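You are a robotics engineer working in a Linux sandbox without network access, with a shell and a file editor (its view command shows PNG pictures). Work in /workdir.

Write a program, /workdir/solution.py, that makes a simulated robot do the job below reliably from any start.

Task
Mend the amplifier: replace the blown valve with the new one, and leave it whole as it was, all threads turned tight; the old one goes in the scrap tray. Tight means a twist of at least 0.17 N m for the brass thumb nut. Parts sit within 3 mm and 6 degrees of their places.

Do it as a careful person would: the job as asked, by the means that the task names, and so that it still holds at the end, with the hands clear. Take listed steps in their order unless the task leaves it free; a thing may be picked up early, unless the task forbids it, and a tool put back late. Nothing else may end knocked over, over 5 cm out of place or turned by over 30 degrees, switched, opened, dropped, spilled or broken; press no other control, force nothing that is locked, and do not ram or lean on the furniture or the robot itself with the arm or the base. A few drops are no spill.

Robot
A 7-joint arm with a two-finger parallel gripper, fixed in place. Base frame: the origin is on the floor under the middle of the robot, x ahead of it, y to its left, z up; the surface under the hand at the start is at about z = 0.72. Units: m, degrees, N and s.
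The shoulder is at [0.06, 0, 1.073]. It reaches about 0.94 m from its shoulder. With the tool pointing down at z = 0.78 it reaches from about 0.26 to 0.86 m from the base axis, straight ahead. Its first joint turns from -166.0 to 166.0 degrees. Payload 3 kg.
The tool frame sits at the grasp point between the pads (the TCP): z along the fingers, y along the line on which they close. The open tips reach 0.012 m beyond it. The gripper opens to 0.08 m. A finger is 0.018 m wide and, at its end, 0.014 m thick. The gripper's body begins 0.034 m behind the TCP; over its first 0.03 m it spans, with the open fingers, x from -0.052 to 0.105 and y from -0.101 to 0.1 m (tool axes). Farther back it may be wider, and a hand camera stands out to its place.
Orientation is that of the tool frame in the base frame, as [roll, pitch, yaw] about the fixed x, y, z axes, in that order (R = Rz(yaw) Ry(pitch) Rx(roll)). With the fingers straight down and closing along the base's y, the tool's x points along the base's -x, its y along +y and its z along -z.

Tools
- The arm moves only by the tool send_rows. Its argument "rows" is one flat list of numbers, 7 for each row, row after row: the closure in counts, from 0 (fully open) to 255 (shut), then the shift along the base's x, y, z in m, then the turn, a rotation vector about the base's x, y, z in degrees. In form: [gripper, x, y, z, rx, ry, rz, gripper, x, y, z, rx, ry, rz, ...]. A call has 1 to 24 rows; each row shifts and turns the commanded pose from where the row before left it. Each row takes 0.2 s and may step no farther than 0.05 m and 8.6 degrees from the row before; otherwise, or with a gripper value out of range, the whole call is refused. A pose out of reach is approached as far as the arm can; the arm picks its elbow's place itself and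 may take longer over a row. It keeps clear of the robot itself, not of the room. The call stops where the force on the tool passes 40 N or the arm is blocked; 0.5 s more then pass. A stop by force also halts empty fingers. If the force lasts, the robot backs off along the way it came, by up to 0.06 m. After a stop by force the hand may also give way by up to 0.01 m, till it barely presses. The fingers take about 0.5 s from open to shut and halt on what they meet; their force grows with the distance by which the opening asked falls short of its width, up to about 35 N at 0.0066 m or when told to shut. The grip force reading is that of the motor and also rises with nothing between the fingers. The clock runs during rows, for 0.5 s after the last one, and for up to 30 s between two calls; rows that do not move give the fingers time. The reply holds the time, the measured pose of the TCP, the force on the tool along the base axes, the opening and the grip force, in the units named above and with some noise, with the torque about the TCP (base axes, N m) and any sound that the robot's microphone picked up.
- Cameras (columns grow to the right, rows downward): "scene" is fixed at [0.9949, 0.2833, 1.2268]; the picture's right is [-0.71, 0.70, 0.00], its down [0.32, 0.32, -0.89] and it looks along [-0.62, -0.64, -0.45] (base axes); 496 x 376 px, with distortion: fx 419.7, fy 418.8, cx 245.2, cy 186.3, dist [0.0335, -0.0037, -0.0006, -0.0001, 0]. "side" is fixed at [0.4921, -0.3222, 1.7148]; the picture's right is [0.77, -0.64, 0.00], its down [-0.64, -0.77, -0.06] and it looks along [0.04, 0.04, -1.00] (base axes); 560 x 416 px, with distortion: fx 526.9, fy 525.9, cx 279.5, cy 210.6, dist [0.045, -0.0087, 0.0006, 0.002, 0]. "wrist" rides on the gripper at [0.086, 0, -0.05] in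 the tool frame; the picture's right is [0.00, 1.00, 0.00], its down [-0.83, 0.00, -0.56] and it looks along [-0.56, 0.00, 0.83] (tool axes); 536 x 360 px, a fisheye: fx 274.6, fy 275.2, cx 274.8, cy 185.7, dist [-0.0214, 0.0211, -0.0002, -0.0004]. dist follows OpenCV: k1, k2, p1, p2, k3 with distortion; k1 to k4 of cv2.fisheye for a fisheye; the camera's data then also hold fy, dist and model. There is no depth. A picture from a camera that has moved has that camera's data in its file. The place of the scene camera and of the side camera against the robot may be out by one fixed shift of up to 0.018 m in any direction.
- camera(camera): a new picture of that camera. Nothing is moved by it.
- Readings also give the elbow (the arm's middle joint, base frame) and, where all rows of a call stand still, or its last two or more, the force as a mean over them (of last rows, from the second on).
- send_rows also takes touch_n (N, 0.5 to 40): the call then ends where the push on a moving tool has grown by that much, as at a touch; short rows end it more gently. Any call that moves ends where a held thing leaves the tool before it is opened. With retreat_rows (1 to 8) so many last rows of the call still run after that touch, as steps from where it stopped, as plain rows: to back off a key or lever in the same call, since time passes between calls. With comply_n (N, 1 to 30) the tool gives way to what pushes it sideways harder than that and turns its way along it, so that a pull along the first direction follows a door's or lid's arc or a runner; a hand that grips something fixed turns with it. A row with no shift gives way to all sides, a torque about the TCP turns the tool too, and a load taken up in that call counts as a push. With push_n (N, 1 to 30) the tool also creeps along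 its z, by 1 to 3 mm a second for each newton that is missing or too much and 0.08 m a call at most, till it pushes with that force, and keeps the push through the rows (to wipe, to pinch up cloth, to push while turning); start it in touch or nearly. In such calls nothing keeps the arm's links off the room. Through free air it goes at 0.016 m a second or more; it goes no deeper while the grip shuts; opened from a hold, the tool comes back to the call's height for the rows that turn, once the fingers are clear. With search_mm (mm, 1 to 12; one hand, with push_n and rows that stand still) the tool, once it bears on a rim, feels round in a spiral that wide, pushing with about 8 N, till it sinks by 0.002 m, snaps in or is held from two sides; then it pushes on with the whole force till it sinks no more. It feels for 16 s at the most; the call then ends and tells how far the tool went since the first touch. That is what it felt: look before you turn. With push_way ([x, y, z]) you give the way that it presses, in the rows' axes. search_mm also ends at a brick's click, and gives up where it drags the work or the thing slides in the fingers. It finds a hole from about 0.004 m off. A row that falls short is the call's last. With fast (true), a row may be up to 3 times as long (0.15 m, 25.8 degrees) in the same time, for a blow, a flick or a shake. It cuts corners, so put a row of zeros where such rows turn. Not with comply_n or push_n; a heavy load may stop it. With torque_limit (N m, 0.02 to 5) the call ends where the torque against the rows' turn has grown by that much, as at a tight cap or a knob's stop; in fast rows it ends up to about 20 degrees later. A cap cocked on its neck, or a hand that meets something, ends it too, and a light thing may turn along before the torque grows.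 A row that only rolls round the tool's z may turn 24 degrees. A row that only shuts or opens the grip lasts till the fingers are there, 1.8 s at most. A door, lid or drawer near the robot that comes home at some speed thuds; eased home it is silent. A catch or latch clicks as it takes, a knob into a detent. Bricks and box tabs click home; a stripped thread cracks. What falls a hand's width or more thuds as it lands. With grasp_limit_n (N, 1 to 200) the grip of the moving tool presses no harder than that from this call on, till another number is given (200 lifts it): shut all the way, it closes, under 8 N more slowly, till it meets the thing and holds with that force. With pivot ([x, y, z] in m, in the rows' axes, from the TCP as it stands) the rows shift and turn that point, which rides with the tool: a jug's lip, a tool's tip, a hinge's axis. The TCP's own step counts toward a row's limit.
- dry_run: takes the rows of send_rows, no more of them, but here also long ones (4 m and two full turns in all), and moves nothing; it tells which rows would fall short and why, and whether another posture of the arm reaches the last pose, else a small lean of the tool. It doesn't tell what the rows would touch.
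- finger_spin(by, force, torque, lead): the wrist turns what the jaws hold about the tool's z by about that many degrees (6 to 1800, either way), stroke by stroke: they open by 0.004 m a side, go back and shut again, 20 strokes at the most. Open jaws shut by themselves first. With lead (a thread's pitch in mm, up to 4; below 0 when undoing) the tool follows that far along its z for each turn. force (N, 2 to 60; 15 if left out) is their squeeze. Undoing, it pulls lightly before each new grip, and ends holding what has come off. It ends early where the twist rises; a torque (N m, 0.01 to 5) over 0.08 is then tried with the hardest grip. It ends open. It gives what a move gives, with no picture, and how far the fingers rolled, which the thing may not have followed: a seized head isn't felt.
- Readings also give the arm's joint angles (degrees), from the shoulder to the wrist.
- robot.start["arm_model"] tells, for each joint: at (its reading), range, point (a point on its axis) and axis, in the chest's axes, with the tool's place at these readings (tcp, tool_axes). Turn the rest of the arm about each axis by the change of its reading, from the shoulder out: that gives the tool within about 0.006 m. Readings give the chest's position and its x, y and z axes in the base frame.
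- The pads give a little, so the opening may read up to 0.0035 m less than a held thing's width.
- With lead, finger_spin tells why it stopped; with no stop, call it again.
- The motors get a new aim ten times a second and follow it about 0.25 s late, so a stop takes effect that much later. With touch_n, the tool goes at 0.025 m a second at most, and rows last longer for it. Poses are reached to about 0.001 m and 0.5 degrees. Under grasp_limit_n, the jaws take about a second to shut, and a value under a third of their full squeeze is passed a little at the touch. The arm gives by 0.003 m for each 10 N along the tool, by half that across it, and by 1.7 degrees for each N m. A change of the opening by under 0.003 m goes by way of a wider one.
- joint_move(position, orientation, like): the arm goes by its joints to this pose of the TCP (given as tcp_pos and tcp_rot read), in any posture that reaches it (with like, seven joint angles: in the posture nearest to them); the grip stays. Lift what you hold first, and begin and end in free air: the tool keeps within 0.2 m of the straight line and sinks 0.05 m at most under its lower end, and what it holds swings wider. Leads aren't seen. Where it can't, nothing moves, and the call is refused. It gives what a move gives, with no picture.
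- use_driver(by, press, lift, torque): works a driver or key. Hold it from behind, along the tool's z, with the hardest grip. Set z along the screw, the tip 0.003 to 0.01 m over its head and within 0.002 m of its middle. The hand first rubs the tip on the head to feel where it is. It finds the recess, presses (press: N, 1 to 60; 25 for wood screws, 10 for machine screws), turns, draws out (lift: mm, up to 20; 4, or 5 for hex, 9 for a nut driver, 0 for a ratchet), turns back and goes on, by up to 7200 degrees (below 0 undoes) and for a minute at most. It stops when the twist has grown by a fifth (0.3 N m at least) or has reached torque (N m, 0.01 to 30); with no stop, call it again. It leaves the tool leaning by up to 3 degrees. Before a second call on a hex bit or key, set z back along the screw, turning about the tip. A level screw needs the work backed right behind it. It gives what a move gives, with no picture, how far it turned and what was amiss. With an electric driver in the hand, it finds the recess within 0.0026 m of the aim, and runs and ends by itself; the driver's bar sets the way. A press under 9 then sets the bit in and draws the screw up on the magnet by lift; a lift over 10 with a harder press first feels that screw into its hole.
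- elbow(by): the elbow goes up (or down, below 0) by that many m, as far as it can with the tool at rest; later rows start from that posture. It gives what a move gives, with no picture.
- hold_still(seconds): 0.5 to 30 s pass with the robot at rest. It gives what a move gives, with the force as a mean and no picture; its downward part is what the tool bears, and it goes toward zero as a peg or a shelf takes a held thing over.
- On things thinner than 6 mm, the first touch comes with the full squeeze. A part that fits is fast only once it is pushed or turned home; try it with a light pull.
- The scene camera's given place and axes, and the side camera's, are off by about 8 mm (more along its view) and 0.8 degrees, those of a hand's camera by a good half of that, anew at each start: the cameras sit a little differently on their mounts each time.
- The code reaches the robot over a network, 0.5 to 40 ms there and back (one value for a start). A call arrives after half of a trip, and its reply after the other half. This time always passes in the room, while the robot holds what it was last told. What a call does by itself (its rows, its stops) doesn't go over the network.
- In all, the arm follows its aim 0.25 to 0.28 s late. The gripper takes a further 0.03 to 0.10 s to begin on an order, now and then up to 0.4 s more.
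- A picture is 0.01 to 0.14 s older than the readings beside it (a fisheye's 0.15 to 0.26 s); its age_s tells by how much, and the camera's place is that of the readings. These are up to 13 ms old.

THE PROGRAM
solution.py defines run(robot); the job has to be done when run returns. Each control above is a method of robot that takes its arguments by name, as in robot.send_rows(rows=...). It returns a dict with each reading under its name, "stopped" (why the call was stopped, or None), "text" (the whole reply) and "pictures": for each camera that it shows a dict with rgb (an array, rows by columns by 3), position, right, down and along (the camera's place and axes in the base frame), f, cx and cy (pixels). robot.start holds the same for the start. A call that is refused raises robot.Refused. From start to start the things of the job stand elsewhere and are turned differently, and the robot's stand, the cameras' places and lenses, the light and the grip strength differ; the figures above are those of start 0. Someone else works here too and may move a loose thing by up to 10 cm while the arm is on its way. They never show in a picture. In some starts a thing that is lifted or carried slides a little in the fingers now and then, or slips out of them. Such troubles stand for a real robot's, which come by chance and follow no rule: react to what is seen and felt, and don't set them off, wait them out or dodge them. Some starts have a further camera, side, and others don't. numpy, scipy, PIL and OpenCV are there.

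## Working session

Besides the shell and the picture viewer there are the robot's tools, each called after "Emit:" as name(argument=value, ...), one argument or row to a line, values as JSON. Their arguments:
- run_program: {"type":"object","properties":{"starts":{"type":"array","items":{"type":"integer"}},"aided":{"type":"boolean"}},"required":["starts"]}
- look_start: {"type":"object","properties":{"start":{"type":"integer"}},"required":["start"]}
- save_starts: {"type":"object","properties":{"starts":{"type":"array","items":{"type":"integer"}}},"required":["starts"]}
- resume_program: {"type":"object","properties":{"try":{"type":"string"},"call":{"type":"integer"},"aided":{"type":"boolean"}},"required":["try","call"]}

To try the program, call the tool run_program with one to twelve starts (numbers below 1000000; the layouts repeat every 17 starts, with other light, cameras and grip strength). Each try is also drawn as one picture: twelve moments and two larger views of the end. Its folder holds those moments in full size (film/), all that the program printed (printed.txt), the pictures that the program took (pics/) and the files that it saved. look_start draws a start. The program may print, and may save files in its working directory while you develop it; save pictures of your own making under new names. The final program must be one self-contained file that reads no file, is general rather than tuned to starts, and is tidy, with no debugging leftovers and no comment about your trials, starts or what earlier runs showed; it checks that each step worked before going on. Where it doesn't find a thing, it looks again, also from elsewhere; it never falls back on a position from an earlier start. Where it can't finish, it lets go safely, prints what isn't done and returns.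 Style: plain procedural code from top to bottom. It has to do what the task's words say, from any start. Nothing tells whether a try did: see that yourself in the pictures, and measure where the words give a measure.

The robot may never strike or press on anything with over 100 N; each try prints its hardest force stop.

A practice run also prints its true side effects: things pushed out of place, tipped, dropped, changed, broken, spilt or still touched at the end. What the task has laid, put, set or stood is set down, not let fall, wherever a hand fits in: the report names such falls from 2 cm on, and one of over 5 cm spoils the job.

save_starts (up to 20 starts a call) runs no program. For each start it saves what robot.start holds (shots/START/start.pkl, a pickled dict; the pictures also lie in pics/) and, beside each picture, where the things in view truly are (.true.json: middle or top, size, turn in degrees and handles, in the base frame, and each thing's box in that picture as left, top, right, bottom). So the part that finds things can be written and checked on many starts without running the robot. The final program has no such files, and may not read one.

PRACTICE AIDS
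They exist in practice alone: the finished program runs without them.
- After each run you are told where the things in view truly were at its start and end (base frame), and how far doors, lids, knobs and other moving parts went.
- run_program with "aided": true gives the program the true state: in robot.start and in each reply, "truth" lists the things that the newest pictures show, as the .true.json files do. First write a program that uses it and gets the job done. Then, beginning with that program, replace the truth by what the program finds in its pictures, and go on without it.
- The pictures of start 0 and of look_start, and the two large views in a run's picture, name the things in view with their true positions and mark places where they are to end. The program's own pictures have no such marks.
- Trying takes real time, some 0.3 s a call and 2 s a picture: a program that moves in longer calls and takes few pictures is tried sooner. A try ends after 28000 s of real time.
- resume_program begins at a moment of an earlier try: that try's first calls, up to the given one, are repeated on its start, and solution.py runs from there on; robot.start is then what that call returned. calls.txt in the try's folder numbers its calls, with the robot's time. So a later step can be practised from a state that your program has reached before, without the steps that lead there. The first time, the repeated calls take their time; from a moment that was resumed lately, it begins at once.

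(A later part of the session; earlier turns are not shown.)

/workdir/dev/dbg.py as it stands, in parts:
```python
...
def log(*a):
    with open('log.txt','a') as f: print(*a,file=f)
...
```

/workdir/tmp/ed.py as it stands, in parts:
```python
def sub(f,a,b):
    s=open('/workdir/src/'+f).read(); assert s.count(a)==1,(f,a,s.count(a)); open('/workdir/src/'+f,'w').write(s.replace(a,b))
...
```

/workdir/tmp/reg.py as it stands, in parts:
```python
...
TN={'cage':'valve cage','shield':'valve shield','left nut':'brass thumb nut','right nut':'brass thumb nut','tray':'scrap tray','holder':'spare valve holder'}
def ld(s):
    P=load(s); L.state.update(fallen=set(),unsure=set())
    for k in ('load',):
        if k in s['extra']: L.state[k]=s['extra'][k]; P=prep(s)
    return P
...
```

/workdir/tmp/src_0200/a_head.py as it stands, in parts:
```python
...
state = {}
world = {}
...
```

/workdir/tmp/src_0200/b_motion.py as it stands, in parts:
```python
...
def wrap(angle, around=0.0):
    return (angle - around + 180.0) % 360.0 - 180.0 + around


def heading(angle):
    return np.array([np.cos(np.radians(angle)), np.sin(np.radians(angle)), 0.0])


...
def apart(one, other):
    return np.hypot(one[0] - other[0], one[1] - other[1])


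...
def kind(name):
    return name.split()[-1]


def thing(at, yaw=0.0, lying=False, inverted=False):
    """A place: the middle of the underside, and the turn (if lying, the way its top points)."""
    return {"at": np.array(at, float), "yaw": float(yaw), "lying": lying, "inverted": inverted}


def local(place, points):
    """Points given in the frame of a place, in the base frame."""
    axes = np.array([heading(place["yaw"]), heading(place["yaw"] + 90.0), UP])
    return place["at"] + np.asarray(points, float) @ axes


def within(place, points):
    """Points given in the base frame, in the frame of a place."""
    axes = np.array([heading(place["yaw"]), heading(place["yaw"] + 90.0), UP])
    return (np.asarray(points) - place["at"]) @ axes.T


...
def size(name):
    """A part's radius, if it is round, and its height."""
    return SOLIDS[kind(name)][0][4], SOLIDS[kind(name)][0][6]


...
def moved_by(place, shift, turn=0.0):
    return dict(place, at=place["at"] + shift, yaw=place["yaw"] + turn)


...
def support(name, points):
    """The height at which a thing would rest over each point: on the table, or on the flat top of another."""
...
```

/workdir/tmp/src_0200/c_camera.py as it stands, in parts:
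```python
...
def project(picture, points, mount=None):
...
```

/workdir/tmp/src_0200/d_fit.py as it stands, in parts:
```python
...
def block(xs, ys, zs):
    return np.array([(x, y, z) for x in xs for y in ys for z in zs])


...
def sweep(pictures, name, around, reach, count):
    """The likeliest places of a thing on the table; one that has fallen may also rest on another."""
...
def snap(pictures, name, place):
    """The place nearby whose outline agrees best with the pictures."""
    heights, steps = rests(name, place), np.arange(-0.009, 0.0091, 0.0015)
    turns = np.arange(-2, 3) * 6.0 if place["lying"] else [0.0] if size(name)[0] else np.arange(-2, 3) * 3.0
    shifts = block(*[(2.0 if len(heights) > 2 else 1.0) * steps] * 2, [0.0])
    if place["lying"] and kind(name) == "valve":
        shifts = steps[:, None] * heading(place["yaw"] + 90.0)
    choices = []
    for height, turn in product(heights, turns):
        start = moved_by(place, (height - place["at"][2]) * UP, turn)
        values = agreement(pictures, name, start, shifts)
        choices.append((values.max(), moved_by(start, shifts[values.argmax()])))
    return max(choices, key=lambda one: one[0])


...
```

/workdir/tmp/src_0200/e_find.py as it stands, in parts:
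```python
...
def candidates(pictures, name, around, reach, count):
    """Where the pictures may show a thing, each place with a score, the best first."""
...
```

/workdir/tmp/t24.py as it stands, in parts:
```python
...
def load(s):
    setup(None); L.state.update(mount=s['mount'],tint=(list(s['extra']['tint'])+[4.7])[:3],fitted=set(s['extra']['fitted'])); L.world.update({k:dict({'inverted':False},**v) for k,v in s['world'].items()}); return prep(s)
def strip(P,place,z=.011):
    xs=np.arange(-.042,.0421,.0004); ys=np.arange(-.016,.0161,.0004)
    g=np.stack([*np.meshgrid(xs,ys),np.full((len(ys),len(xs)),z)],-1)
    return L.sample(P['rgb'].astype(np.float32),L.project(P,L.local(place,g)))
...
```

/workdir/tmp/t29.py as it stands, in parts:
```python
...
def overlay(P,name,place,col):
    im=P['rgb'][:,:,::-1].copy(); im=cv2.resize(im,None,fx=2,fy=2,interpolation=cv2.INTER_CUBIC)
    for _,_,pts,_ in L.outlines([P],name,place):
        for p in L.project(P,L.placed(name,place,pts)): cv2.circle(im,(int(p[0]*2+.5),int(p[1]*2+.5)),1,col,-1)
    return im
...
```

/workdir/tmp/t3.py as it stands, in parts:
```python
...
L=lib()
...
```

View /workdir/tmp/m.png

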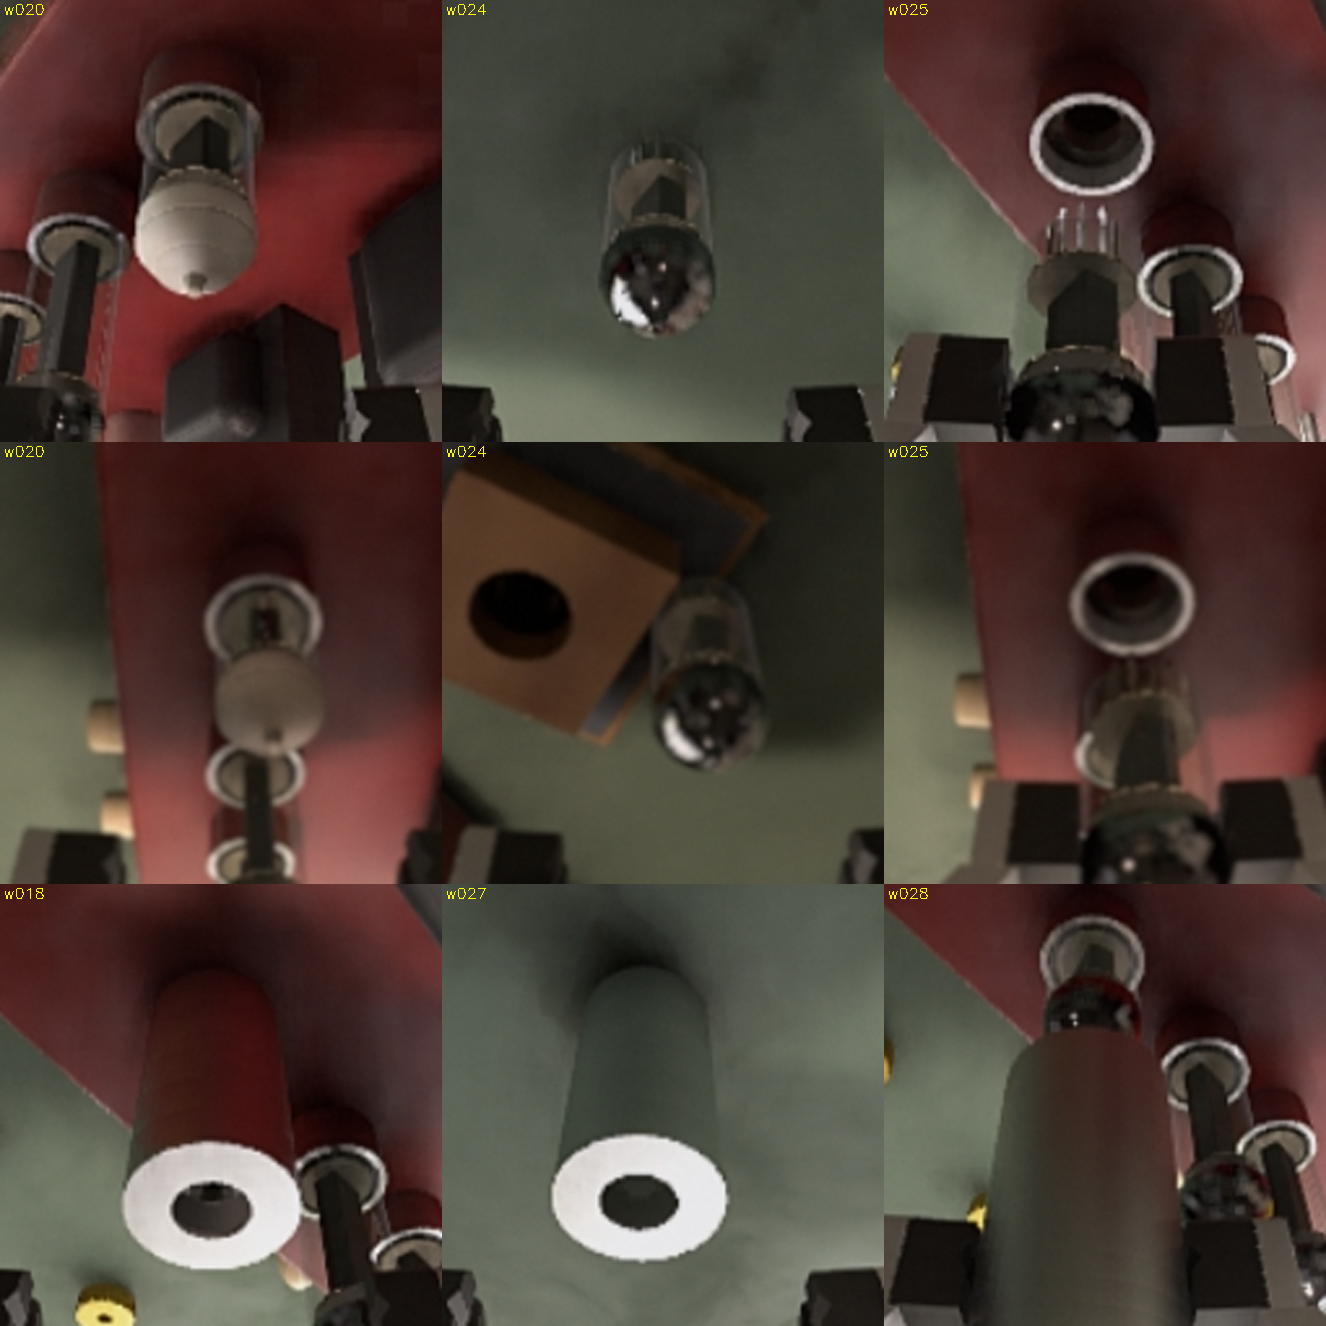

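```bash
cd /workdir && cat tmp/t29.py dev/x10.py; grep -h '## drop' runs/048_start4/log.txt | cut -c1-200 | head -5
```

```text
import sys; sys.path.insert(0,'tmp')
from t24 import *
def overlay(P,name,place,col):
    im=P['rgb'][:,:,::-1].copy(); im=cv2.resize(im,None,fx=2,fy=2,interpolation=cv2.INTER_CUBIC)
    for _,_,pts,_ in L.outlines([P],name,place):
        for p in L.project(P,L.placed(name,place,pts)): cv2.circle(im,(int(p[0]*2+.5),int(p[1]*2+.5)),1,col,-1)
    return im
if __name__=='__main__':
    S=shots('runs/037_start28'); s=S[29]; P=load(s); a=s['world']['amplifier']
    for r in ((8,5,3,2,1.5),(5,3,2,1.5),(3,2,1.5)):
        q=L.refine([P],'amplifier',a,r); print(r,q['at'],q['yaw'],L.fit_of([P],'amplifier',q))
    q=L.refine([P],'amplifier',a,(8,5,3,2,1.5))
    cv2.imwrite('tmp/m.png',np.hstack([overlay(P,'amplifier',x,(0,255,255))[130:600,250:850] for x in (a,q)]))
# practice only: drop parts on the deck again and again, take pictures, pick them up by the truth
def truth_of(name,near):
    T=[t for t in state.get('truth') or [] if t['name']==_TN.get(name,name) and 'centre' in t]
    return min(T,key=lambda t:apart(t['centre'],near)) if T else None
def drops(name,n,rng):
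    for k in range(n):
        for _ in range(300):
            c=SEATS[name][:2]+rng.normal(0,.035,2); yaw=state['yaw']+rng.uniform(-90,90); lean=rng.choice([0,0,-20,-30]) if 'nut' in name else 0.0
            if not(abs(c[0])<.12 and -.03<c[1]<.06): continue
            ok=[z for z in np.arange(.80,.93,.01) if clearance(on_amplifier(*c,z-TABLE),yaw,lean,.06,(),state['load'])>.012 and arm_room(on_amplifier(*c,z-TABLE),yaw,lean)>15]
            if ok: break
        travel(on_amplifier(*c,ok[0]-TABLE+.004),yaw,lean)
        jaws(min(.08,state['width']+.012)); send([row()]*2); shift(.04*UP); del state['held'],state['load']
        spot=at_height(state['tcp'],support(name,state['tcp'])); world[name]=thing(spot); state['fallen'].add(name); row(width=0.0)
        aim=spot+.025*UP; first=_shots[0]; seen=[]; _stack.append('drop:'+name)
        for turn,lean in ASKANCE+OVERHEAD:
            look_at(aim,bearing(aim)+turn,lean,.18+.001*lean); seen.append(truth_of(name,spot))
        _stack.pop(); seen=[t for t in seen if t and apart(t['centre'],spot)<.3]
        if not seen: log('## lost',name); return False
        for again in range(3):
            t=seen[-1] if not again else truth_of(name,world[name]['at']) or t
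            c=np.array(t['centre']); tilt=t.get('tilt',0); lying=45<tilt<135; r,h=size(name)
            z=c[2]-(r if lying else h/2+.0005); flat_z=support(name,c)
            world[name]=thing([*c[:2],flat_z if abs(z-flat_z)<.003 else z],t['yaw']+90,lying)
            g=odd_grip(name,world[name],.0025); kindg='A'
            if g is None: g=odd_grip(name,world[name],-.002); kindg='B'
            q=within(world['amplifier'],c)*1000
            log('## drop',name,first,'x%.0f y%.0f z%.0f tilt %s rel %.0f'%(*q,tilt,(t['yaw']+90-world['amplifier']['yaw'])%180),
                g and '%s turn %.0f lean %.0f off %.0f rise %.0f open %.0f gap %.1f'%(kindg,wrap(g[1]-world[name]['yaw']),g[2],1000*apart(g[0],c),1000*(g[0][2]-world[name]['at'][2]),1000*g[3],1000*clearance(*g,(name,))))
            if g is None: return False
            place=world[name]
            def go(): grasp(name,*g); lift(name,place)
            if attempt(go): log('## got',name,state['width']); break
            if 'held' in state: del state['held'],state['load']; world[name]=place
            jaws(max(.04,min(.08,state['width']+.015))); shift(.05*UP); look_at(aim,bearing(aim)+130,20,.2)
        else: return False
    park(name); return True
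def confirm(name):
    if name not in state['fallen']: _confirm(name)
_park10=park
def run(robot):
    state.clear(); world.clear()
    state.update(robot=robot,closure=0.0,mount=np.zeros(6),unsure=set(),fallen=set(),doubted={},rolled=Counter(),knocks=Counter(),fitted={'left nut','right nut','cage','shield','blown valve'})
    note(robot.start); rng=np.random.default_rng(int(1e4*abs(robot.start['pictures']['wrist']['cx'])))
    try:
        survey('')
        for n in ('left nut','right nut'): take_off_nut(n)
        take_off('cage')
        for name,n in (('shield',7),('blown valve',6),('new valve',6)):
            if name=='new valve': fetch(name)
            else: take_out(name)
            if not attempt(drops,name,n,rng): attempt(let_go)
            state['fallen'].discard(name)
    except Exception: log(traceback.format_exc())
    log('END t',state['reply']['t'])
## drop shield 19 x12 y-152 z15 tilt 90 rel 151 A turn -105 lean 30 off 0 rise 20 open 80 gap 7.2
## drop shield 23 x-72 y25 z79 tilt 180 rel 159 A turn 120 lean 0 off 0 rise 49 open 41 gap 8.8
## drop shield 27 x-95 y39 z79 tilt 180 rel 166 A turn 80 lean 0 off 0 rise 49 open 41 gap 10.9
## drop shield 31 x-80 y3 z79 tilt 180 rel 169 A turn -20 lean 0 off 0 rise 49 open 41 gap 11.7
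## drop shield 35 x-2 y-73 z15 tilt 90 rel 122 A turn 0 lean 0 off 16 rise 20 open 41 gap 4.1
```

```bash
cd /workdir && cat tmp/t24.py | head -30; cat > tmp/deck.py <<'E'
import sys,re; sys.path.insert(0,'tmp')
from reg import *
def samples():
    out=[]; seen=set()
    for d in sorted(glob.glob('runs/048_start*')):
        for l in open(d+'/log.txt'):
            m=re.match(r'## drop (shield|blown valve|new valve) (\d+) x(\S+) y(\S+) z(\S+) tilt (\S+) rel (\S+) (\S+)',l)
            if m and (d,m[2]) not in seen: seen.add((d,m[2])); out.append((d,m[1],int(m[2]),*[float(m[i]) for i in range(3,8)],m[8]))
    return out
def get(a):
    d,name,n=a[:3]
    S=[pickle.load(open(d+'/w%03d.pkl'%k,'rb')) for k in range(n,n+4)]; Ps=[ld(s) for s in S]; L.state['fallen']={name}
    around=L.world[name]['at'].copy()
    T=[t for s in S for t in s['truth'] or [] if t['name']==TN.get(name,name) and 'centre' in t]; t=T[-1]
    return Ps,name,around,np.array(t['centre']),t
def judge(a,c,t,p):
    lying=45<t.get('tilt',0)<135
    if p['lying']!=lying: return False
    if not lying: return L.apart(p['at'],c)<.004 and abs(p['at'][2]+L.size(a[1])[1]/2-c[2])<.008
    e=p['at']-c; ax=L.heading(t['yaw']+90)
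    return abs(e@ax)<.014 and abs(e@L.heading(t['yaw']))<.005 and abs(L.wrap(2*(p['yaw']-t['yaw']-90)))<24 and abs(p['at'][2]+L.size(a[1])[0]-c[2])<.008
def one(a):
    Ps,name,around,c,t=get(a); r=[]
    for sel in (Ps[:2],Ps[2:],Ps):
        f=L.candidates(sel,name,around,.15,3)
        good=[v for v,p in f if judge(a,c,t,p)]; bad=[v for v,p in f if not judge(a,c,t,p)]
        r.append((max(good+[0]),max(bad+[0])))
    return a,L.apart(around,c),r
if __name__=='__main__':
    A=[a for a in samples() if len(sys.argv)<2 or sys.argv[1] in a[1]]
    with Pool(2) as p: R=p.map(one,A)
    pickle.dump(R,open('tmp/deck.pkl','wb'))
    for a,off,r in R:
        print(a[0][14:],a[2],a[1][:5],'x%.0f y%.0f z%.0f t%.0f r%.0f'%a[3:8],a[8],'off%.0f'%(1000*off),' '.join('%s%.2f/%.2f'%('+' if g>max(b,.45) else '!' if b>.45 else '-',g,b) for g,b in r))
    for k in range(3): print(k,'found',sum(r[k][0]>max(r[k][1],.45) for _,_,r in R),'false',sum(r[k][1]>max(r[k][0],.45) for _,_,r in R),'of',len(R))
E
time python3 tmp/deck.py > tmp/deck0.out; cat tmp/deck0.out
```

```text
import sys; sys.path.insert(0,'tmp')
from t3 import *
def items():
    for d in sorted(glob.glob('runs/036_*')):
        for f in sorted(glob.glob(d+'/w*.pkl')):
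            s=pickle.load(open(f,'rb'))
            if s['tag']=='close':
                t=[t for t in s['truth'] if t['name']=='new valve'][0]
                yield f,s,t
def load(s):
    setup(None); L.state.update(mount=s['mount'],tint=(list(s['extra']['tint'])+[4.7])[:3],fitted=set(s['extra']['fitted'])); L.world.update({k:dict({'inverted':False},**v) for k,v in s['world'].items()}); return prep(s)
def strip(P,place,z=.011):
    xs=np.arange(-.042,.0421,.0004); ys=np.arange(-.016,.0161,.0004)
    g=np.stack([*np.meshgrid(xs,ys),np.full((len(ys),len(xs)),z)],-1)
    return L.sample(P['rgb'].astype(np.float32),L.project(P,L.local(place,g)))
if __name__=='__main__':
    rows=[]
    for f,s,t in items():
        P=load(s); k=s['world']['new valve']; im=strip(P,L.thing([*t['centre'][:2],.72],k['yaw'],True))
        im=np.clip(im*90/im.mean(),0,255).astype(np.uint8)[:,:,::-1].copy(); cv2.putText(im,f[14:-4]+' %.0f'%L.wrap(t['yaw']-k['yaw']),(3,10),0,0.35,(0,255,255),1); rows.append(im)
    while len(rows)%6: rows.append(rows[0]*0)
    cv2.imwrite('tmp/m.png',np.vstack([np.hstack(rows[i:i+6]) for i in range(0,len(rows),6)]))
11 19 shiel x-45 y1 z80 t0 r59 A off7 -0.00/0.37 -0.00/0.43 -0.00/0.34
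11 23 shiel x-41 y31 z79 t0 r171 A off0 +0.88/0.51 -0.00/0.41 +0.59/0.42
11 27 shiel x-5 y43 z82 t30 r152 A off18 -0.00/0.37 !0.00/0.53 -0.00/0.41
11 31 shiel x-78 y-131 z15 t90 r42 A off128 +0.84/0.46 +0.81/0.37 +0.84/0.30
11 35 shiel x-78 y29 z63 t90 r9 A off30 !0.00/0.54 +0.70/0.33 +0.83/0.34
11 39 shiel x-42 y25 z167 t157 r162 A off18 -0.00/0.28 -0.00/0.42 -0.00/0.23
11 44 shiel x-79 y2 z79 t180 r140 A off1 +0.94/0.48 +0.73/0.52 +0.80/0.36
11 50 blown x-78 y-129 z11 t90 r115 A off120 +0.74/0.32 !0.59/0.64 +0.76/0.41
11 54 blown x-48 y24 z59 t90 r180 B off14 +0.75/0.45 +0.59/0.50 +0.66/0.37
11 62 new v x-100 y-83 z11 t90 r91 A off85 +0.73/0.33 +0.81/0.62 +0.76/0.42
11 66 new v x-27 y-63 z11 t90 r22 None off72 +0.81/0.49 !0.00/0.66 +0.78/0.43
12 19 shiel x125 y-204 z15 t90 r70 A off221 -0.00/0.18 -0.00/0.37 -0.00/0.26
12 23 shiel x-96 y41 z63 t90 r164 B off48 +0.85/0.34 +0.82/0.48 +0.85/0.29
12 32 blown x-39 y36 z59 t90 r149 B off29 +0.61/0.29 !0.00/0.49 +0.49/0.32
12 36 blown x-252 y-168 z11 t90 r120 A off243 -0.00/0.19 !0.00/0.46 -0.00/0.28
12 40 blown x-43 y39 z59 t90 r10 None off5 +0.67/0.31 !0.00/0.47 +0.51/0.40
12 45 new v x-108 y-28 z59 t90 r16 A off49 +0.56/0.50 +0.61/0.54 +0.62/0.38
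12 49 new v x-40 y5 z75 t90 r167 A off9 -0.00/0.30 -0.00/0.40 -0.00/0.41
12 53 new v x-76 y1 z59 t90 r45 B off12 +0.70/0.35 +0.53/0.49 +0.59/0.48
12 57 new v x-27 y23 z62 t81 r13 B off14 -0.00/0.41 -0.00/0.45 -0.00/0.31
12 61 new v x-48 y23 z63 t105 r64 None off6 -0.00/0.24 -0.00/0.39 -0.00/0.42
13 19 shiel x-44 y0 z80 t0 r58 A off6 -0.00/0.20 !0.00/0.45 -0.00/0.34
13 23 shiel x-42 y33 z79 t0 r170 A off1 -0.00/0.37 +0.83/0.35 +0.92/0.34
13 27 shiel x-28 y-32 z79 t0 r96 A off9 -0.00/0.35 +0.97/0.83 +1.00/0.53
13 31 shiel x-13 y26 z79 t0 r69 A off5 -0.00/0.39 +0.94/0.39 +0.94/0.33
13 35 shiel x-69 y-77 z15 t90 r93 A off81 +1.00/0.47 +0.99/0.45 +1.01/0.28
13 39 shiel x-272 y140 z15 t90 r49 None off251 -0.00/0.30 -0.00/0.34 -0.00/0.28
13 45 blown x-92 y19 z59 t90 r143 B off33 +0.83/0.44 +0.72/0.45 +0.82/0.33
13 53 new v x-67 y-35 z59 t90 r68 A off39 +0.62/0.43 !0.51/0.52 +0.59/0.39
13 57 new v x-92 y-10 z59 t90 r69 A off37 -0.00/0.38 !0.00/0.46 !0.00/0.46
13 61 new v x-22 y31 z59 t90 r176 None off18 -0.00/0.44 !0.00/0.49 +0.64/0.36
14 19 shiel x-44 y-0 z80 t0 r61 A off3 -0.00/0.34 !0.00/0.48 -0.00/0.44
14 23 shiel x-40 y32 z79 t0 r173 A off0 -0.00/0.38 !0.00/0.49 +0.54/0.37
14 27 shiel x-30 y-27 z79 t0 r89 A off1 -0.00/0.31 +0.88/0.44 +0.83/0.35
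14 31 shiel x-29 y41 z79 t0 r42 A off26 -0.00/0.39 -0.00/0.40 +0.69/0.37
14 35 shiel x7 y-73 z15 t90 r114 A off49 +0.97/0.43 +0.67/0.45 +0.91/0.35
14 39 shiel x-62 y28 z79 t0 r170 A off18 -0.00/0.28 +0.77/0.45 +0.84/0.34
14 43 shiel x-70 y-82 z15 t90 r80 A off73 +1.00/0.35 +0.88/0.51 +0.90/0.31
14 49 blown x-36 y-97 z11 t90 r151 A off95 +0.67/0.54 -0.00/0.43 +0.58/0.42
14 53 blown x-90 y-135 z11 t90 r90 A off149 +0.62/0.45 +0.62/0.46 +0.84/0.39
14 57 blown x-81 y28 z59 t90 r117 B off20 +0.56/0.45 !0.42/0.49 +0.53/0.47
14 61 blown x-5 y47 z59 t90 r154 None off30 -0.45/0.28 !0.00/0.50 -0.38/0.32
14 66 new v x-52 y44 z59 t90 r178 None off25 -0.00/0.39 !0.00/0.58 -0.45/0.42
26 19 shiel x-47 y-185 z15 t90 r92 A off177 -0.00/0.36 -0.00/0.35 -0.00/0.24
26 23 shiel x-39 y39 z63 t90 r8 None off6 +0.70/0.39 +0.80/0.39 +0.74/0.30
26 29 blown x-60 y-61 z11 t90 r18 A off48 +0.83/0.53 +0.76/0.61 +0.83/0.50
26 33 blown x3 y26 z59 t90 r24 None off10 !0.56/0.61 !0.00/0.52 -0.45/0.41
26 38 new v x-55 y-121 z11 t90 r73 A off110 +0.55/0.50 +0.69/0.56 +0.61/0.45
4 19 shiel x12 y-152 z15 t90 r151 A off129 +0.91/0.25 !0.00/0.52 +1.02/0.39
4 23 shiel x-72 y25 z79 t180 r159 A off21 +0.88/0.37 +0.92/0.50 +0.95/0.43
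4 27 shiel x-95 y39 z79 t180 r166 A off41 +0.63/0.35 +0.90/0.46 +0.91/0.29
4 31 shiel x-80 y3 z79 t180 r169 A off1 +0.92/0.60 +0.79/0.47 +0.85/0.40
4 35 shiel x-2 y-73 z15 t90 r122 A off82 +0.94/0.23 !0.00/0.63 +0.93/0.38
4 39 shiel x4 y39 z63 t90 r179 B off41 +0.85/0.39 +0.82/0.49 +0.82/0.35
4 43 shiel x-113 y40 z63 t90 r178 A off66 +0.72/0.32 !0.65/0.78 +0.73/0.63
4 49 blown x-57 y34 z59 t90 r178 A off48 +0.64/0.32 +0.70/0.60 +0.81/0.44
4 53 blown x-51 y31 z59 t90 r3 B off13 +0.89/0.37 +0.55/0.47 +0.74/0.35
4 57 blown x-40 y-128 z11 t90 r163 A off124 +0.57/0.45 +0.47/0.44 +0.57/0.38
4 61 blown x-6 y-117 z11 t90 r87 A off93 +0.77/0.48 !0.00/0.60 +0.74/0.44
4 65 blown x-42 y-55 z11 t90 r5 None off61 +0.66/0.46 +0.62/0.34 +0.78/0.34
4 70 new v x52 y40 z76 t0 r106 A off1 +0.69/0.48 +0.86/0.38 +0.84/0.34
4 74 new v x-81 y44 z59 t90 r3 None off47 -0.33/0.23 !0.00/0.61 !0.38/0.47
5 19 shiel x3 y-84 z15 t90 r93 A off63 +1.01/0.32 +1.03/0.55 +1.01/0.27
5 23 shiel x56 y-40 z-705 t90 r114 None off123 -0.00/0.11 -0.00/0.34 -0.00/0.29
5 29 blown x-106 y22 z59 t90 r175 A off48 +0.65/0.51 +0.73/0.55 +0.73/0.38
5 33 blown x-87 y40 z59 t90 r22 A off41 +0.61/0.40 -0.00/0.40 -0.00/0.39
5 37 blown x-73 y-160 z11 t90 r53 A off149 -0.00/0.20 !0.45/0.49 -0.35/0.28
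5 41 blown x-39 y32 z59 t90 r160 None off0 +0.79/0.33 +0.66/0.47 +0.71/0.45
5 46 new v x-71 y-6 z76 t0 r39 A off5 +0.69/0.39 +0.91/0.40 +0.86/0.38
5 50 new v x-43 y-84 z11 t90 r92 A off91 +0.71/0.35 +0.69/0.54 +0.73/0.38
5 54 new v x-76 y21 z59 t90 r17 A off12 +0.56/0.41 !0.00/0.57 -0.00/0.43
5 58 new v x-27 y35 z59 t90 r83 None off25 !0.00/0.56 !0.00/0.52 !0.00/0.60
6 19 shiel x-44 y0 z80 t0 r60 A off4 -0.00/0.14 -0.00/0.38 -0.00/0.37
6 23 shiel x-39 y33 z79 t0 r173 A off1 +0.93/0.45 +0.86/0.42 +0.95/0.36
6 27 shiel x-30 y-71 z15 t90 r90 A off45 +0.94/0.38 +1.00/0.64 +1.00/0.43
6 31 shiel x-43 y28 z63 t90 r172 B off36 +0.66/0.26 +0.88/0.46 +0.85/0.43
6 35 shiel x-12 y-177 z15 t90 r158 A off152 +0.68/0.28 +0.65/0.36 +0.71/0.35
6 39 shiel x-58 y39 z63 t90 r1 A off32 +0.79/0.19 +0.65/0.53 +0.88/0.33
6 43 shiel x22 y-79 z15 t90 r136 A off104 +0.91/0.31 +0.86/0.57 +0.92/0.25
6 49 blown x-68 y-7 z76 t0 r129 A off1 +1.00/0.42 +0.94/0.42 +1.00/0.33
6 53 blown x22 y-86 z11 t90 r55 A off115 +0.56/0.40 !0.00/0.58 +0.70/0.35
6 57 blown x-85 y39 z59 t90 r18 A off32 +0.57/0.36 !0.40/0.55 +0.49/0.40
6 61 blown x-12 y40 z59 t90 r89 B off24 +0.73/0.29 +0.49/0.40 +0.73/0.33
6 69 new v x-43 y29 z67 t60 r63 B off11 -0.00/0.45 !0.00/0.55 -0.00/0.44
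6 73 new v x-103 y52 z59 t90 r139 A off55 -0.00/0.34 -0.35/0.44 +0.51/0.39
6 77 new v x82 y-98 z11 t90 r15 A off103 !0.00/0.53 +0.63/0.45 +0.58/0.42
6 81 new v x-66 y15 z59 t90 r41 A off32 +0.77/0.35 !0.00/0.55 +0.58/0.28
6 85 new v x-57 y-61 z11 t90 r139 A off70 +0.74/0.56 +0.68/0.61 +0.71/0.48
6 89 new v x-158 y-79 z11 t90 r119 A off174 -0.00/0.20 -0.00/0.43 -0.00/0.39
0 found 55 false 4 of 89
1 found 45 false 28 of 89
2 found 64 false 3 of 89
real	0m50.446s
user	1m30.849s
sys	0m2.432s
```

```bash
cd /workdir && cat > tmp/deck2.py <<'E'
import sys; sys.path.insert(0,'tmp')
from deck import *
def one(a):
    Ps,name,around,c,t=get(a)
    lying=45<t.get('tilt',0)<135; z=L.support(name,c)
    tp=L.thing([*c[:2],z],t['yaw']+90,lying)
    best=max(L.snap(Ps,name,L.moved_by(tp,0.,d))[0] for d in (0,180))
    sw=L.sweep(Ps,name,around,.15,8)
    rank=[(i,round(v,2),round(L.snap(Ps,name,p)[0],2)) for i,(v,p) in enumerate(sw) if p['lying']==lying and L.apart(p['at'],c)<.02]
    f=L.candidates(Ps,name,around,.15,8)
    good=[v for v,p in f if judge(a,c,t,p)]; bad=[v for v,p in f if not judge(a,c,t,p)]
    p=f[0][1]
    return a,L.apart(around,c),best,rank,max(good+[0]),max(bad+[0]),np.round(1000*L.within(tp,p['at'])),round(L.wrap(2*(p['yaw']-tp['yaw']))/2),p['lying']
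if __name__=='__main__':
    R0=pickle.load(open('tmp/deck.pkl','rb'))
    A=[a for a,off,r in R0 if off<.15 and not r[2][0]>max(r[2][1]+.08,.53)]
    with Pool(2) as p:
        for a,off,*r in p.map(one,A): print(a[0][14:],a[2],a[1][:5],'x%.0f y%.0f z%.0f t%.0f r%.0f'%a[3:8],a[8],'true %.2f'%r[0],r[1],'%.2f/%.2f'%(r[2],r[3]),*r[4:])
E
python3 tmp/deck2.py | sed 's/np.float[0-9]*//g'
```

```text
11 19 shiel x-45 y1 z80 t0 r59 A true 0.75 [] 0.00/0.34 [-149.   34.  -40.] -14 True
11 27 shiel x-5 y43 z82 t30 r152 A true 0.24 [(0, (0.49), (0.22))] 0.00/0.41 [-1.  6.  0.] -47 False
11 39 shiel x-42 y25 z167 t157 r162 A true 0.21 [(0, (0.32), (0.1))] 0.00/0.23 [47. 26.  0.] 39 True
12 32 blown x-39 y36 z59 t90 r149 B true 0.43 [(0, (0.57), (0.26))] 0.49/0.32 [-8. -1.  0.] 1 True
12 40 blown x-43 y39 z59 t90 r10 None true 0.51 [(0, (0.52), (0.31)), (9, (0.19), (0.13))] 0.51/0.40 [11.  1.  0.] 2 True
12 49 new v x-40 y5 z75 t90 r167 A true 0.15 [(7, (0.2), (0.14)), (8, (0.2), (0.11))] 0.00/0.41 [-15. -75.   0.] 10 False
12 57 new v x-27 y23 z62 t81 r13 B true 0.24 [] 0.00/0.36 [-32. -59.   0.] -16 False
12 61 new v x-48 y23 z63 t105 r64 None true 0.12 [] 0.00/0.42 [69. -8.  0.] 17 True
13 19 shiel x-44 y0 z80 t0 r58 A true 0.79 [] 0.00/0.34 [-141.   63.  -40.] -14 True
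13 57 new v x-92 y-10 z59 t90 r69 A true 0.43 [(6, (0.33), (0.04)), (10, (0.24), (0.1))] 0.00/0.46 [44. -8.  0.] 83 True
14 19 shiel x-44 y-0 z80 t0 r61 A true 0.70 [] 0.00/0.44 [ 37. -10.   0.] -63 False
14 57 blown x-81 y28 z59 t90 r117 B true 0.53 [(0, (0.55), (0.31)), (1, (0.53), (0.18))] 0.53/0.47 [-5.  0.  0.] -2 True
14 61 blown x-5 y47 z59 t90 r154 None true 0.39 [(0, (0.59), (0.15)), (2, (0.43), (-0.01)), (9, (0.26), (0.14))] 0.38/0.32 [ 8. -0.  0.] -9 True
14 66 new v x-52 y44 z59 t90 r178 None true 0.43 [(1, (0.52), (0.16)), (3, (0.43), (0.28))] 0.45/0.42 [-6. -1.  0.] 3 True
26 33 blown x3 y26 z59 t90 r24 None true 0.40 [(3, (0.5), (0.25))] 0.45/0.41 [8. 1. 0.] 4 True
4 74 new v x-81 y44 z59 t90 r3 None true 0.49 [(1, (0.46), (0.2))] 0.38/0.47 [ 17. -20.   0.] 83 False
5 23 shiel x56 y-40 z-705 t90 r114 None true 0.02 [] 0.00/0.29 [79. 45. 48.] 1 False
5 33 blown x-87 y40 z59 t90 r22 A true 0.53 [(0, (0.52), (0.18))] 0.00/0.39 [ 7. -1.  0.] -15 True
5 37 blown x-73 y-160 z11 t90 r53 A true 0.37 [(2, (0.22), (0.26)), (5, (0.2), (0.28))] 0.35/0.36 [-14. -10.   0.] -76 True
5 54 new v x-76 y21 z59 t90 r17 A true 0.43 [(1, (0.55), (0.19))] 0.00/0.43 [5. 1. 0.] -82 False
5 58 new v x-27 y35 z59 t90 r83 None true 0.32 [] 0.00/0.60 [ 12. -34.   0.] 50 True
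6 19 shiel x-44 y0 z80 t0 r60 A true 0.73 [] 0.00/0.37 [45. -5.  0.] -14 False
6 57 blown x-85 y39 z59 t90 r18 A true 0.49 [(0, (0.58), (0.26))] 0.49/0.40 [-6.  1.  0.] -5 True
6 69 new v x-43 y29 z67 t60 r63 B true 0.29 [(1, (0.6), (0.1)), (3, (0.4), (0.13))] 0.00/0.44 [-15.  -4.   0.] -17 False
6 73 new v x-103 y52 z59 t90 r139 A true 0.44 [(1, (0.37), (0.36)), (2, (0.35), (0.12)), (5, (0.24), (0.09))] 0.51/0.39 [-2. -1.  0.] -3 True
```

```bash
cd /workdir && head -20 tmp/t3.py; python3 - <<'E'
import sys; sys.path.insert(0,'tmp')
from ed import *
sub('d_fit.py','''    turns = np.arange(-2, 3) * 6.0 if place["lying"] else [0.0] if size(name)[0] else np.arange(-2, 3) * 3.0
    shifts = block(*[(2.0 if len(heights) > 2 else 1.0) * steps] * 2, [0.0])
    if place["lying"] and kind(name) == "valve":
        shifts = steps[:, None] * heading(place["yaw"] + 90.0)
''','''    turns = np.arange(-2, 3) * 6.0 if place["lying"] else [0.0] if size(name)[0] else np.arange(-2, 3) * 3.0
    shifts = block(*[(2.0 if len(heights) > 2 else 1.0) * steps] * 2, [0.0])
    if place["lying"] and kind(name) == "valve":
        turns = (np.arange(-3, 4) * 6.0 + [[0.0], [180.0]]).ravel()
        shifts = local(place, block(1.4 * steps, steps, [0.0])) - place["at"]
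''')
E
cat > tmp/deck3.py <<'E'
import sys; sys.path.insert(0,'tmp')
from deck import *
def one(a):
    Ps,name,around,c,t=get(a); r=[]
    tp=L.thing([*c[:2],L.support(name,c)],t['yaw']+90,45<t.get('tilt',0)<135)
    f=L.candidates(Ps,name,around,.15,int(sys.argv[2]))
    good=[(v,p) for v,p in f if judge(a,c,t,p)]; bad=[v for v,p in f if not judge(a,c,t,p)]
    return a,L.apart(around,c),good[0][0] if good else 0,max(bad+[0]),round(1000*L.within(tp,good[0][1]['at'])[0]) if good else None
if __name__=='__main__':
    A=[a for a in samples() if sys.argv[1] in a[1]]
    with Pool(2) as p: R=[r for r in p.map(one,A) if r[1]<.15]
    print(' '.join('%s%s/%d:%.2f/%.2f(%s)'%('+' if g>max(b,.45) else '!' if b>.45 else '-',a[0][14:],a[2],g,b,e) for a,off,g,b,e in R))
    print('found',sum(g>max(b,.45) for _,_,g,b,_ in R),'false',sum(b>max(g,.45) for _,_,g,b,_ in R),'of',len(R))
E
time python3 tmp/deck3.py valve 3;  python3 tmp/deck3.py valve 6 | tail -1
```

```text
import sys; sys.path.insert(0,'dev')
from data import *
import cv2, cam, time
from scipy.spatial.transform import Rotation as Rot
L=lib()
def setup(S):
    L.state.clear(); L.world.clear(); L.state.update(mount=np.zeros(6),fallen=set(),unsure=set(),fitted={'cage','shield','left nut','right nut'})
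def prep(s):
    L.state.update(tcp=s['p'],turn=Rot.from_matrix(s['R']),width=s['width']); return L.prepared(s['pic'])
def amp_truth(S):
    xs={'valve cage':[0],'valve shield':[-.044],'tall output valve':[.004,.044],'brass thumb nut':[-.106,.106]}
    c=truth(S,'valve cage')[0]; h=L.heading(c['yaw']); X=[];P=[]
    for n,x in xs.items():
        for t in truth(S,n):
            a=(np.array(t['centre'])-c['centre'])@h; X.append(min(x,key=lambda v:abs(v-a))); P.append(t['centre'][:2])
    a=truth(S,'practice amplifier')[0]
    k=np.polyfit(X,P,1); return L.thing([*k[1],.72],L.direction(k[0]))
if __name__=='__main__':
  for d in FULL:
    S=shots(d); setup(S); T=amp_truth(S); P=[prep(s) for s in S]; t0=time.time()
+11/50:0.86/0.50(0) +11/54:0.83/0.39(1) +11/62:0.81/0.47(0) +11/66:0.78/0.45(1) +12/32:0.70/0.32(0) +12/40:0.71/0.40(0) +12/45:0.71/0.38(1) -12/49:0.00/0.41(None) +12/53:0.65/0.48(1) !12/57:0.00/0.46(None) !12/61:0.00/0.46(None) +13/45:0.82/0.37(-1) +13/53:0.71/0.50(0) !13/57:0.00/0.67(None) +13/61:0.69/0.38(-2) +14/49:0.70/0.54(0) +14/53:0.84/0.56(1) +14/57:0.75/0.49(2) +14/61:0.57/0.36(-1) +14/66:0.64/0.44(0) +26/29:0.85/0.50(-1) +26/33:0.59/0.46(0) +26/38:0.72/0.46(-3) +4/49:0.81/0.44(-1) +4/53:0.74/0.44(1) +4/57:0.69/0.39(1) +4/61:0.83/0.44(2) +4/65:0.78/0.34(0) +4/70:0.84/0.37(-1) +4/74:0.54/0.47(0) +5/29:0.82/0.38(-2) +5/33:0.63/0.33(0) -5/37:0.43/0.28(1) +5/41:0.82/0.45(-2) +5/46:0.86/0.44(2) +5/50:0.76/0.38(1) !5/54:0.00/0.51(None) !5/58:0.00/0.71(None) +6/49:1.00/0.45(1) +6/53:0.74/0.35(0) +6/57:0.70/0.40(0) +6/61:0.78/0.37(-2) -6/69:0.00/0.44(None) +6/73:0.57/0.39(0) !6/77:0.00/0.74(None) +6/81:0.73/0.31(-1) +6/85:0.74/0.48(2)
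found 38 false 6 of 47
found 37 false 7 of 47
real	0m18.414s
user	0m32.703s
sys	0m1.258s
```

```bash
cd /workdir && cat > tmp/deck4.py <<'E'
import sys; sys.path.insert(0,'tmp')
from deck import *
rows=[]
for key in sys.argv[1:]:
    st,n=key.split('/'); a=[a for a in samples() if a[0].endswith('start'+st) and a[2]==int(n)][0]
    Ps,name,around,c,t=get(a); f=L.candidates(Ps,name,around,.15,3); tp=L.thing([*c[:2],L.support(name,c)],t['yaw']+90,45<t.get('tilt',0)<135)
    print(key,[('%.2f'%v,np.round(1000*L.within(tp,p['at'])).tolist(),round(L.wrap(p['yaw']-tp['yaw'])),p['lying']) for v,p in f[:3]])
    print('   ',[[ (x['centre'],x['yaw']) for x in pickle.load(open(a[0]+'/w%03d.pkl'%k,'rb'))['truth'] if x['name']==name][:1] for k in range(a[2],a[2]+4)])
    ims=[]
    for P in Ps:
        x,y=L.project(P,c); ims.append(cv2.getRectSubPix(overlay(P,name,f[0][1],(0,255,255)),(280,220),(2.*x,2.*y)))
    rows.append(np.hstack(ims))
cv2.imwrite('tmp/m.png',np.vstack(rows))
E
python3 tmp/deck4.py 13/57 5/58 6/77 5/54
```

```text
13/57 [('0.67', [47.0, 5.0, 0.0], -103, True), ('0.43', [-105.0, 35.0, -22.0], -37, True), ('0.37', [43.0, -3.0, 0.0], -10, False)]
    [[([0.608, 0.506, 0.779], -80.0)], [([0.608, 0.506, 0.779], -80.0)], [([0.608, 0.506, 0.779], -80.0)], [([0.608, 0.506, 0.779], -80.0)]]
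5/58 [('0.71', [11.0, -35.0, 0.0], -130, True), ('0.36', [12.0, -35.0, 0.0], 32, False), ('0.35', [4.0, -46.0, 0.0], -166, True)]
    [[([0.148, -0.473, 0.779], -122.0)], [([0.148, -0.473, 0.779], -122.0)], [([0.148, -0.473, 0.779], -122.0)], [([0.148, -0.473, 0.779], -122.0)]]
6/77 [('0.74', [11.0, -1.0, 0.0], -14, True), ('0.42', [8.0, -128.0, 48.0], -149, False), ('0.41', [18.0, -8.0, 0.0], -149, False)]
    [[([0.633, 0.118, 0.731], 59.0)], [([0.633, 0.118, 0.731], 59.0)], [([0.633, 0.118, 0.731], 59.0)], [([0.633, 0.118, 0.731], 59.0)]]
5/54 [('0.51', [4.0, 9.0, 0.0], -37, True), ('0.43', [5.0, 1.0, 0.0], -82, False), ('0.26', [-80.0, -38.0, 0.0], -121, True)]
    [[([0.156, -0.423, 0.779], -8.0)], [([0.156, -0.423, 0.779], -8.0)], [([0.156, -0.423, 0.779], -8.0)], [([0.156, -0.423, 0.779], -8.0)]]
```

View /workdir/tmp/m.png

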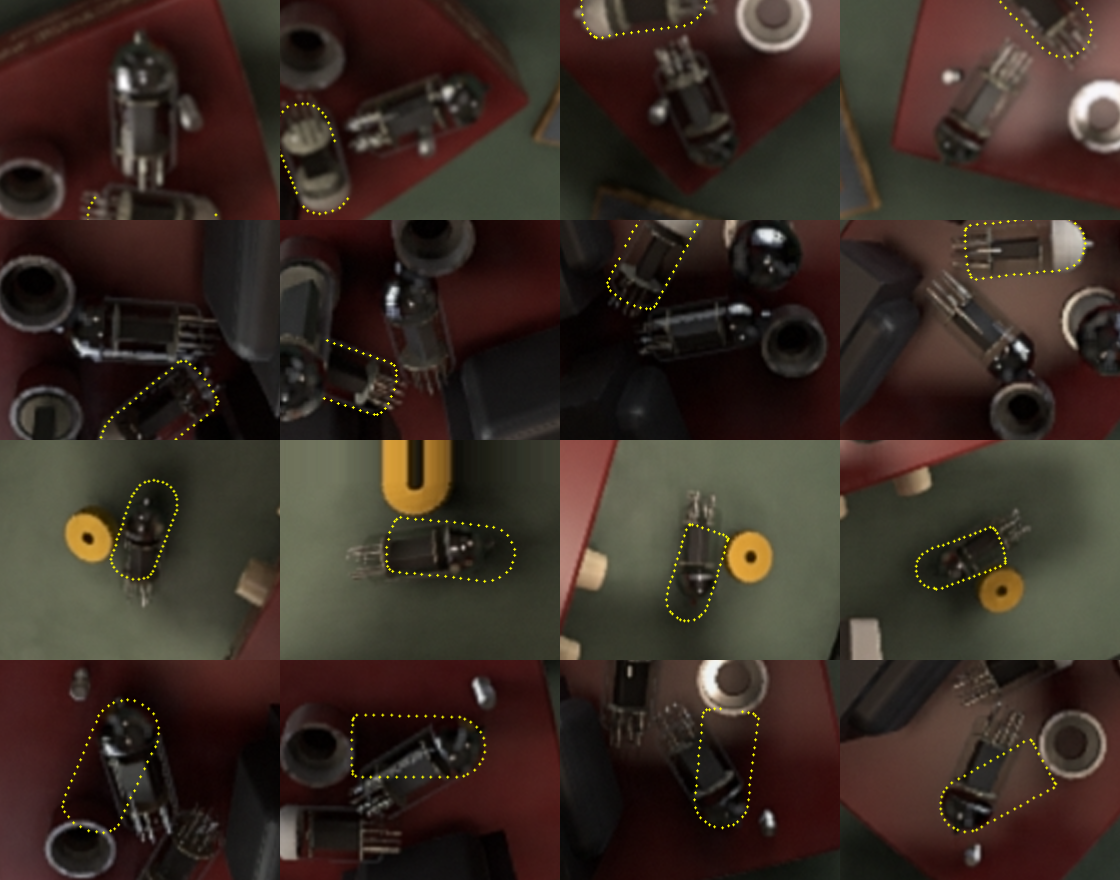

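```bash
cd /workdir && time python3 tmp/reg.py valve > tmp/reg_valve_new.out; wc -l tmp/reg_valve_new.out; python3 - <<'E'
import re
n=0
for l in open('tmp/reg_valve_new.out'):
    m=re.search(r'off (\S+) tilt (\S+) err (\S+) yaw (\S+) (L?)\| (.*)',l)
    if not m: print(l.strip()[:100]); continue
    sc=[float(x) for x in m[6].split()]
    lying=45<float(m[2])<135
    if float(m[1])<100 and (float(m[3])>3 or lying!=bool(m[5]) or (len(sc)>1 and sc[0]-sc[1]<.15) or sc[0]<.6): print(l.strip()[:120])
E
```

```text
141 tmp/reg_valve_new.out
036_start36/w013 new valve off 3 tilt 90 err 3.2 yaw -89.0 L| 0.74 0.42
036_start38/w020 new valve off 1 tilt 90 err 5.1 yaw -82.0 L| 0.76 0.39
036_start42/w013 new valve off 3 tilt 90 err 16.9 yaw -81.0 L| 0.71 0.44
036_start42/w021 new valve off 2 tilt 90 err 15.3 yaw -70.0 L| 0.70 0.43
036_start42/w029 new valve off 3 tilt 90 err 8.0 yaw -89.0 L| 0.68 0.43
036_start46/w013 new valve off 4 tilt 90 err 9.1 yaw -88.0 L| 0.75 0.35 0.33
037_start28/w044 new valve off 4 tilt 90 err 11.6 yaw 86.0 L| 0.68 0.40 0.33 0.21
037_start32/w036 new valve off 8 tilt 90 err 12.9 yaw -72.0 L| 0.64 0.37 0.33 0.20 0.16
039_start21/w007 new valve off 7 tilt 0 err 1.0 yaw 25.4 | 0.46 0.36 0.27
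039_start41/w007 new valve off 4 tilt 90 err 10.2 yaw -88.0 L| 0.77 0.36
045_start32/w009 new valve off 8 tilt 90 err 17.6 yaw 85.0 L| 0.66 0.32 0.28 0.16
045_start32/w027 new valve off 3 tilt 90 err 9.6 yaw 87.0 L| 0.73 0.40 0.33 0.30
045_start32/w029 new valve off 9 tilt 90 err 8.7 yaw -90.0 L| 0.70 0.45 0.35 0.26 0.12
045_start58/w007 new valve off 2 tilt 90 err 9.5 yaw -88.0 L| 0.76 0.35
045_start58/w009 new valve off 10 tilt 90 err 13.9 yaw 86.0 L| 0.70 0.19
047_start1/w052 blown valve off 10 tilt 0 err 82.3 yaw 7.0 L| 0.48 0.30
047_start2/w025 new valve off 14 tilt 90 NONE
047_start2/w027 new valve off 58 tilt 90 err 120.5 yaw 39.0 L| 0.40 0.23
047_start2/w029 new valve off 18 tilt 90 err 95.7 yaw -78.0 L| 0.36 0.33 0.30 0.29 0.24 0.24
047_start2/w031 new valve off 66 tilt 90 err 88.6 yaw 9.0 L| 0.44 0.39 0.34 0.29 0.28 0.22
047_start2/w043 new valve off 36 tilt 90 NONE
047_start2/w045 new valve off 24 tilt 90 NONE
047_start7/w007 new valve off 6 tilt 90 err 8.2 yaw 86.0 L| 0.76 0.32 0.31
047_start7/w009 new valve off 15 tilt 90 err 16.3 yaw 86.0 L| 0.75 0.31 0.22 0.13
047_start7/w085 new valve no truth 0.78 0.57
047_start9/w037 blown valve off 8 tilt 0 err 86.3 yaw 27.0 L| 0.47 0.31 0.27 0.23 0.19 0.14
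048_start4/w007 new valve off 10 tilt 0 err 0.8 yaw 23.1 | 0.55 0.35 0.30
049_start60/w007 new valve no truth 0.86 0.52
049_start61/w007 new valve no truth 0.81 0.50 0.50
049_start62/w007 new valve no truth 0.84 0.63 0.16
049_start63/w007 new valve no truth 0.75 0.51
049_start64/w007 new valve no truth 0.62 0.41 0.38
049_start65/w007 new valve no truth 0.76 0.47 0.33 0.27
049_start66/w007 new valve no truth 0.82 0.37 0.36 0.35
049_start66/w009 new valve no truth 0.80 0.31 0.23 0.21 0.17
049_start66/w027 new valve no truth 0.79 0.50
049_start66/w029 new valve no truth 0.83 0.24
049_start66/w032 new valve no truth 0.83 0.48
049_start67/w007 new valve no truth 0.87 0.52 0.31
real	0m19.412s
user	0m31.459s
sys	0m2.832s
```

```bash
cd /workdir && cat dev/data.py; cp src/d_fit.py tmp/d_fit_new.py; cp tmp/src_0200/d_fit.py src/d_fit.py; python3 tmp/reg.py valve > tmp/reg_valve_old.out; cp tmp/d_fit_new.py src/d_fit.py; paste <(grep 'tilt 90' tmp/reg_valve_old.out | sed 's/.* err/err/' | cut -c1-40) <(grep 'tilt 90' tmp/reg_valve_new.out | sed 's/.* err/err/'| cut -c1-40) | column -t -s$'\t'; grep -E "039_start21/w007|048_start4/w007|047_start1/w052|047_start9/w037" tmp/reg_valve_old.out
```

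```text
import glob,pickle,numpy as np,sys,importlib,subprocess
FULL=sorted([d for d in glob.glob('/workdir/runs/0[23]*_start*') if len(glob.glob(d+'/w008.pkl'))==1 and int(d.split('/')[-1][:3])<=32],key=lambda d:int(d.split('start')[-1])%17)
SURVEY=sorted([d for d in glob.glob('/workdir/runs/03[01]_start*') if d not in FULL],key=lambda d:int(d.split('start')[-1])%17)
def num(d): return int(d.split('start')[-1])
def shots(d): return [pickle.load(open(f,'rb')) for f in sorted(glob.glob(d+'/w*.pkl'))]
def truth(S,name):
    out=[]
    for s in S:
        for t in s['truth'] or []:
            if t['name']==name and 'centre' in t and all(np.abs(np.subtract(t['centre'],u['centre'])).max()>.003 for u in out): out.append(t)
    return out
def lib():
    import types
    m=types.ModuleType('sol'); src=''.join(open(f).read() for f in sorted(glob.glob('/workdir/src/*.py')))
    open('/workdir/tmp/lib.py','w').write(src); exec(compile(src,'/workdir/tmp/lib.py','exec'),m.__dict__); return m
039_start21/w007 new valve off 7 tilt 0 err 1.0 yaw 25.4 | 0.46 0.33 0.22
047_start1/w052 blown valve off 10 tilt 0 err 82.7 yaw 7.0 L| 0.41 0.30
047_start9/w037 blown valve off 8 tilt 0 err 87.6 yaw 27.0 L| 0.41 0.26 0.26 0.23 0.19 0.14
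048_start4/w007 new valve off 10 tilt 0 err 0.8 yaw 23.1 | 0.55 0.31 0.19bash: column: command not found
```

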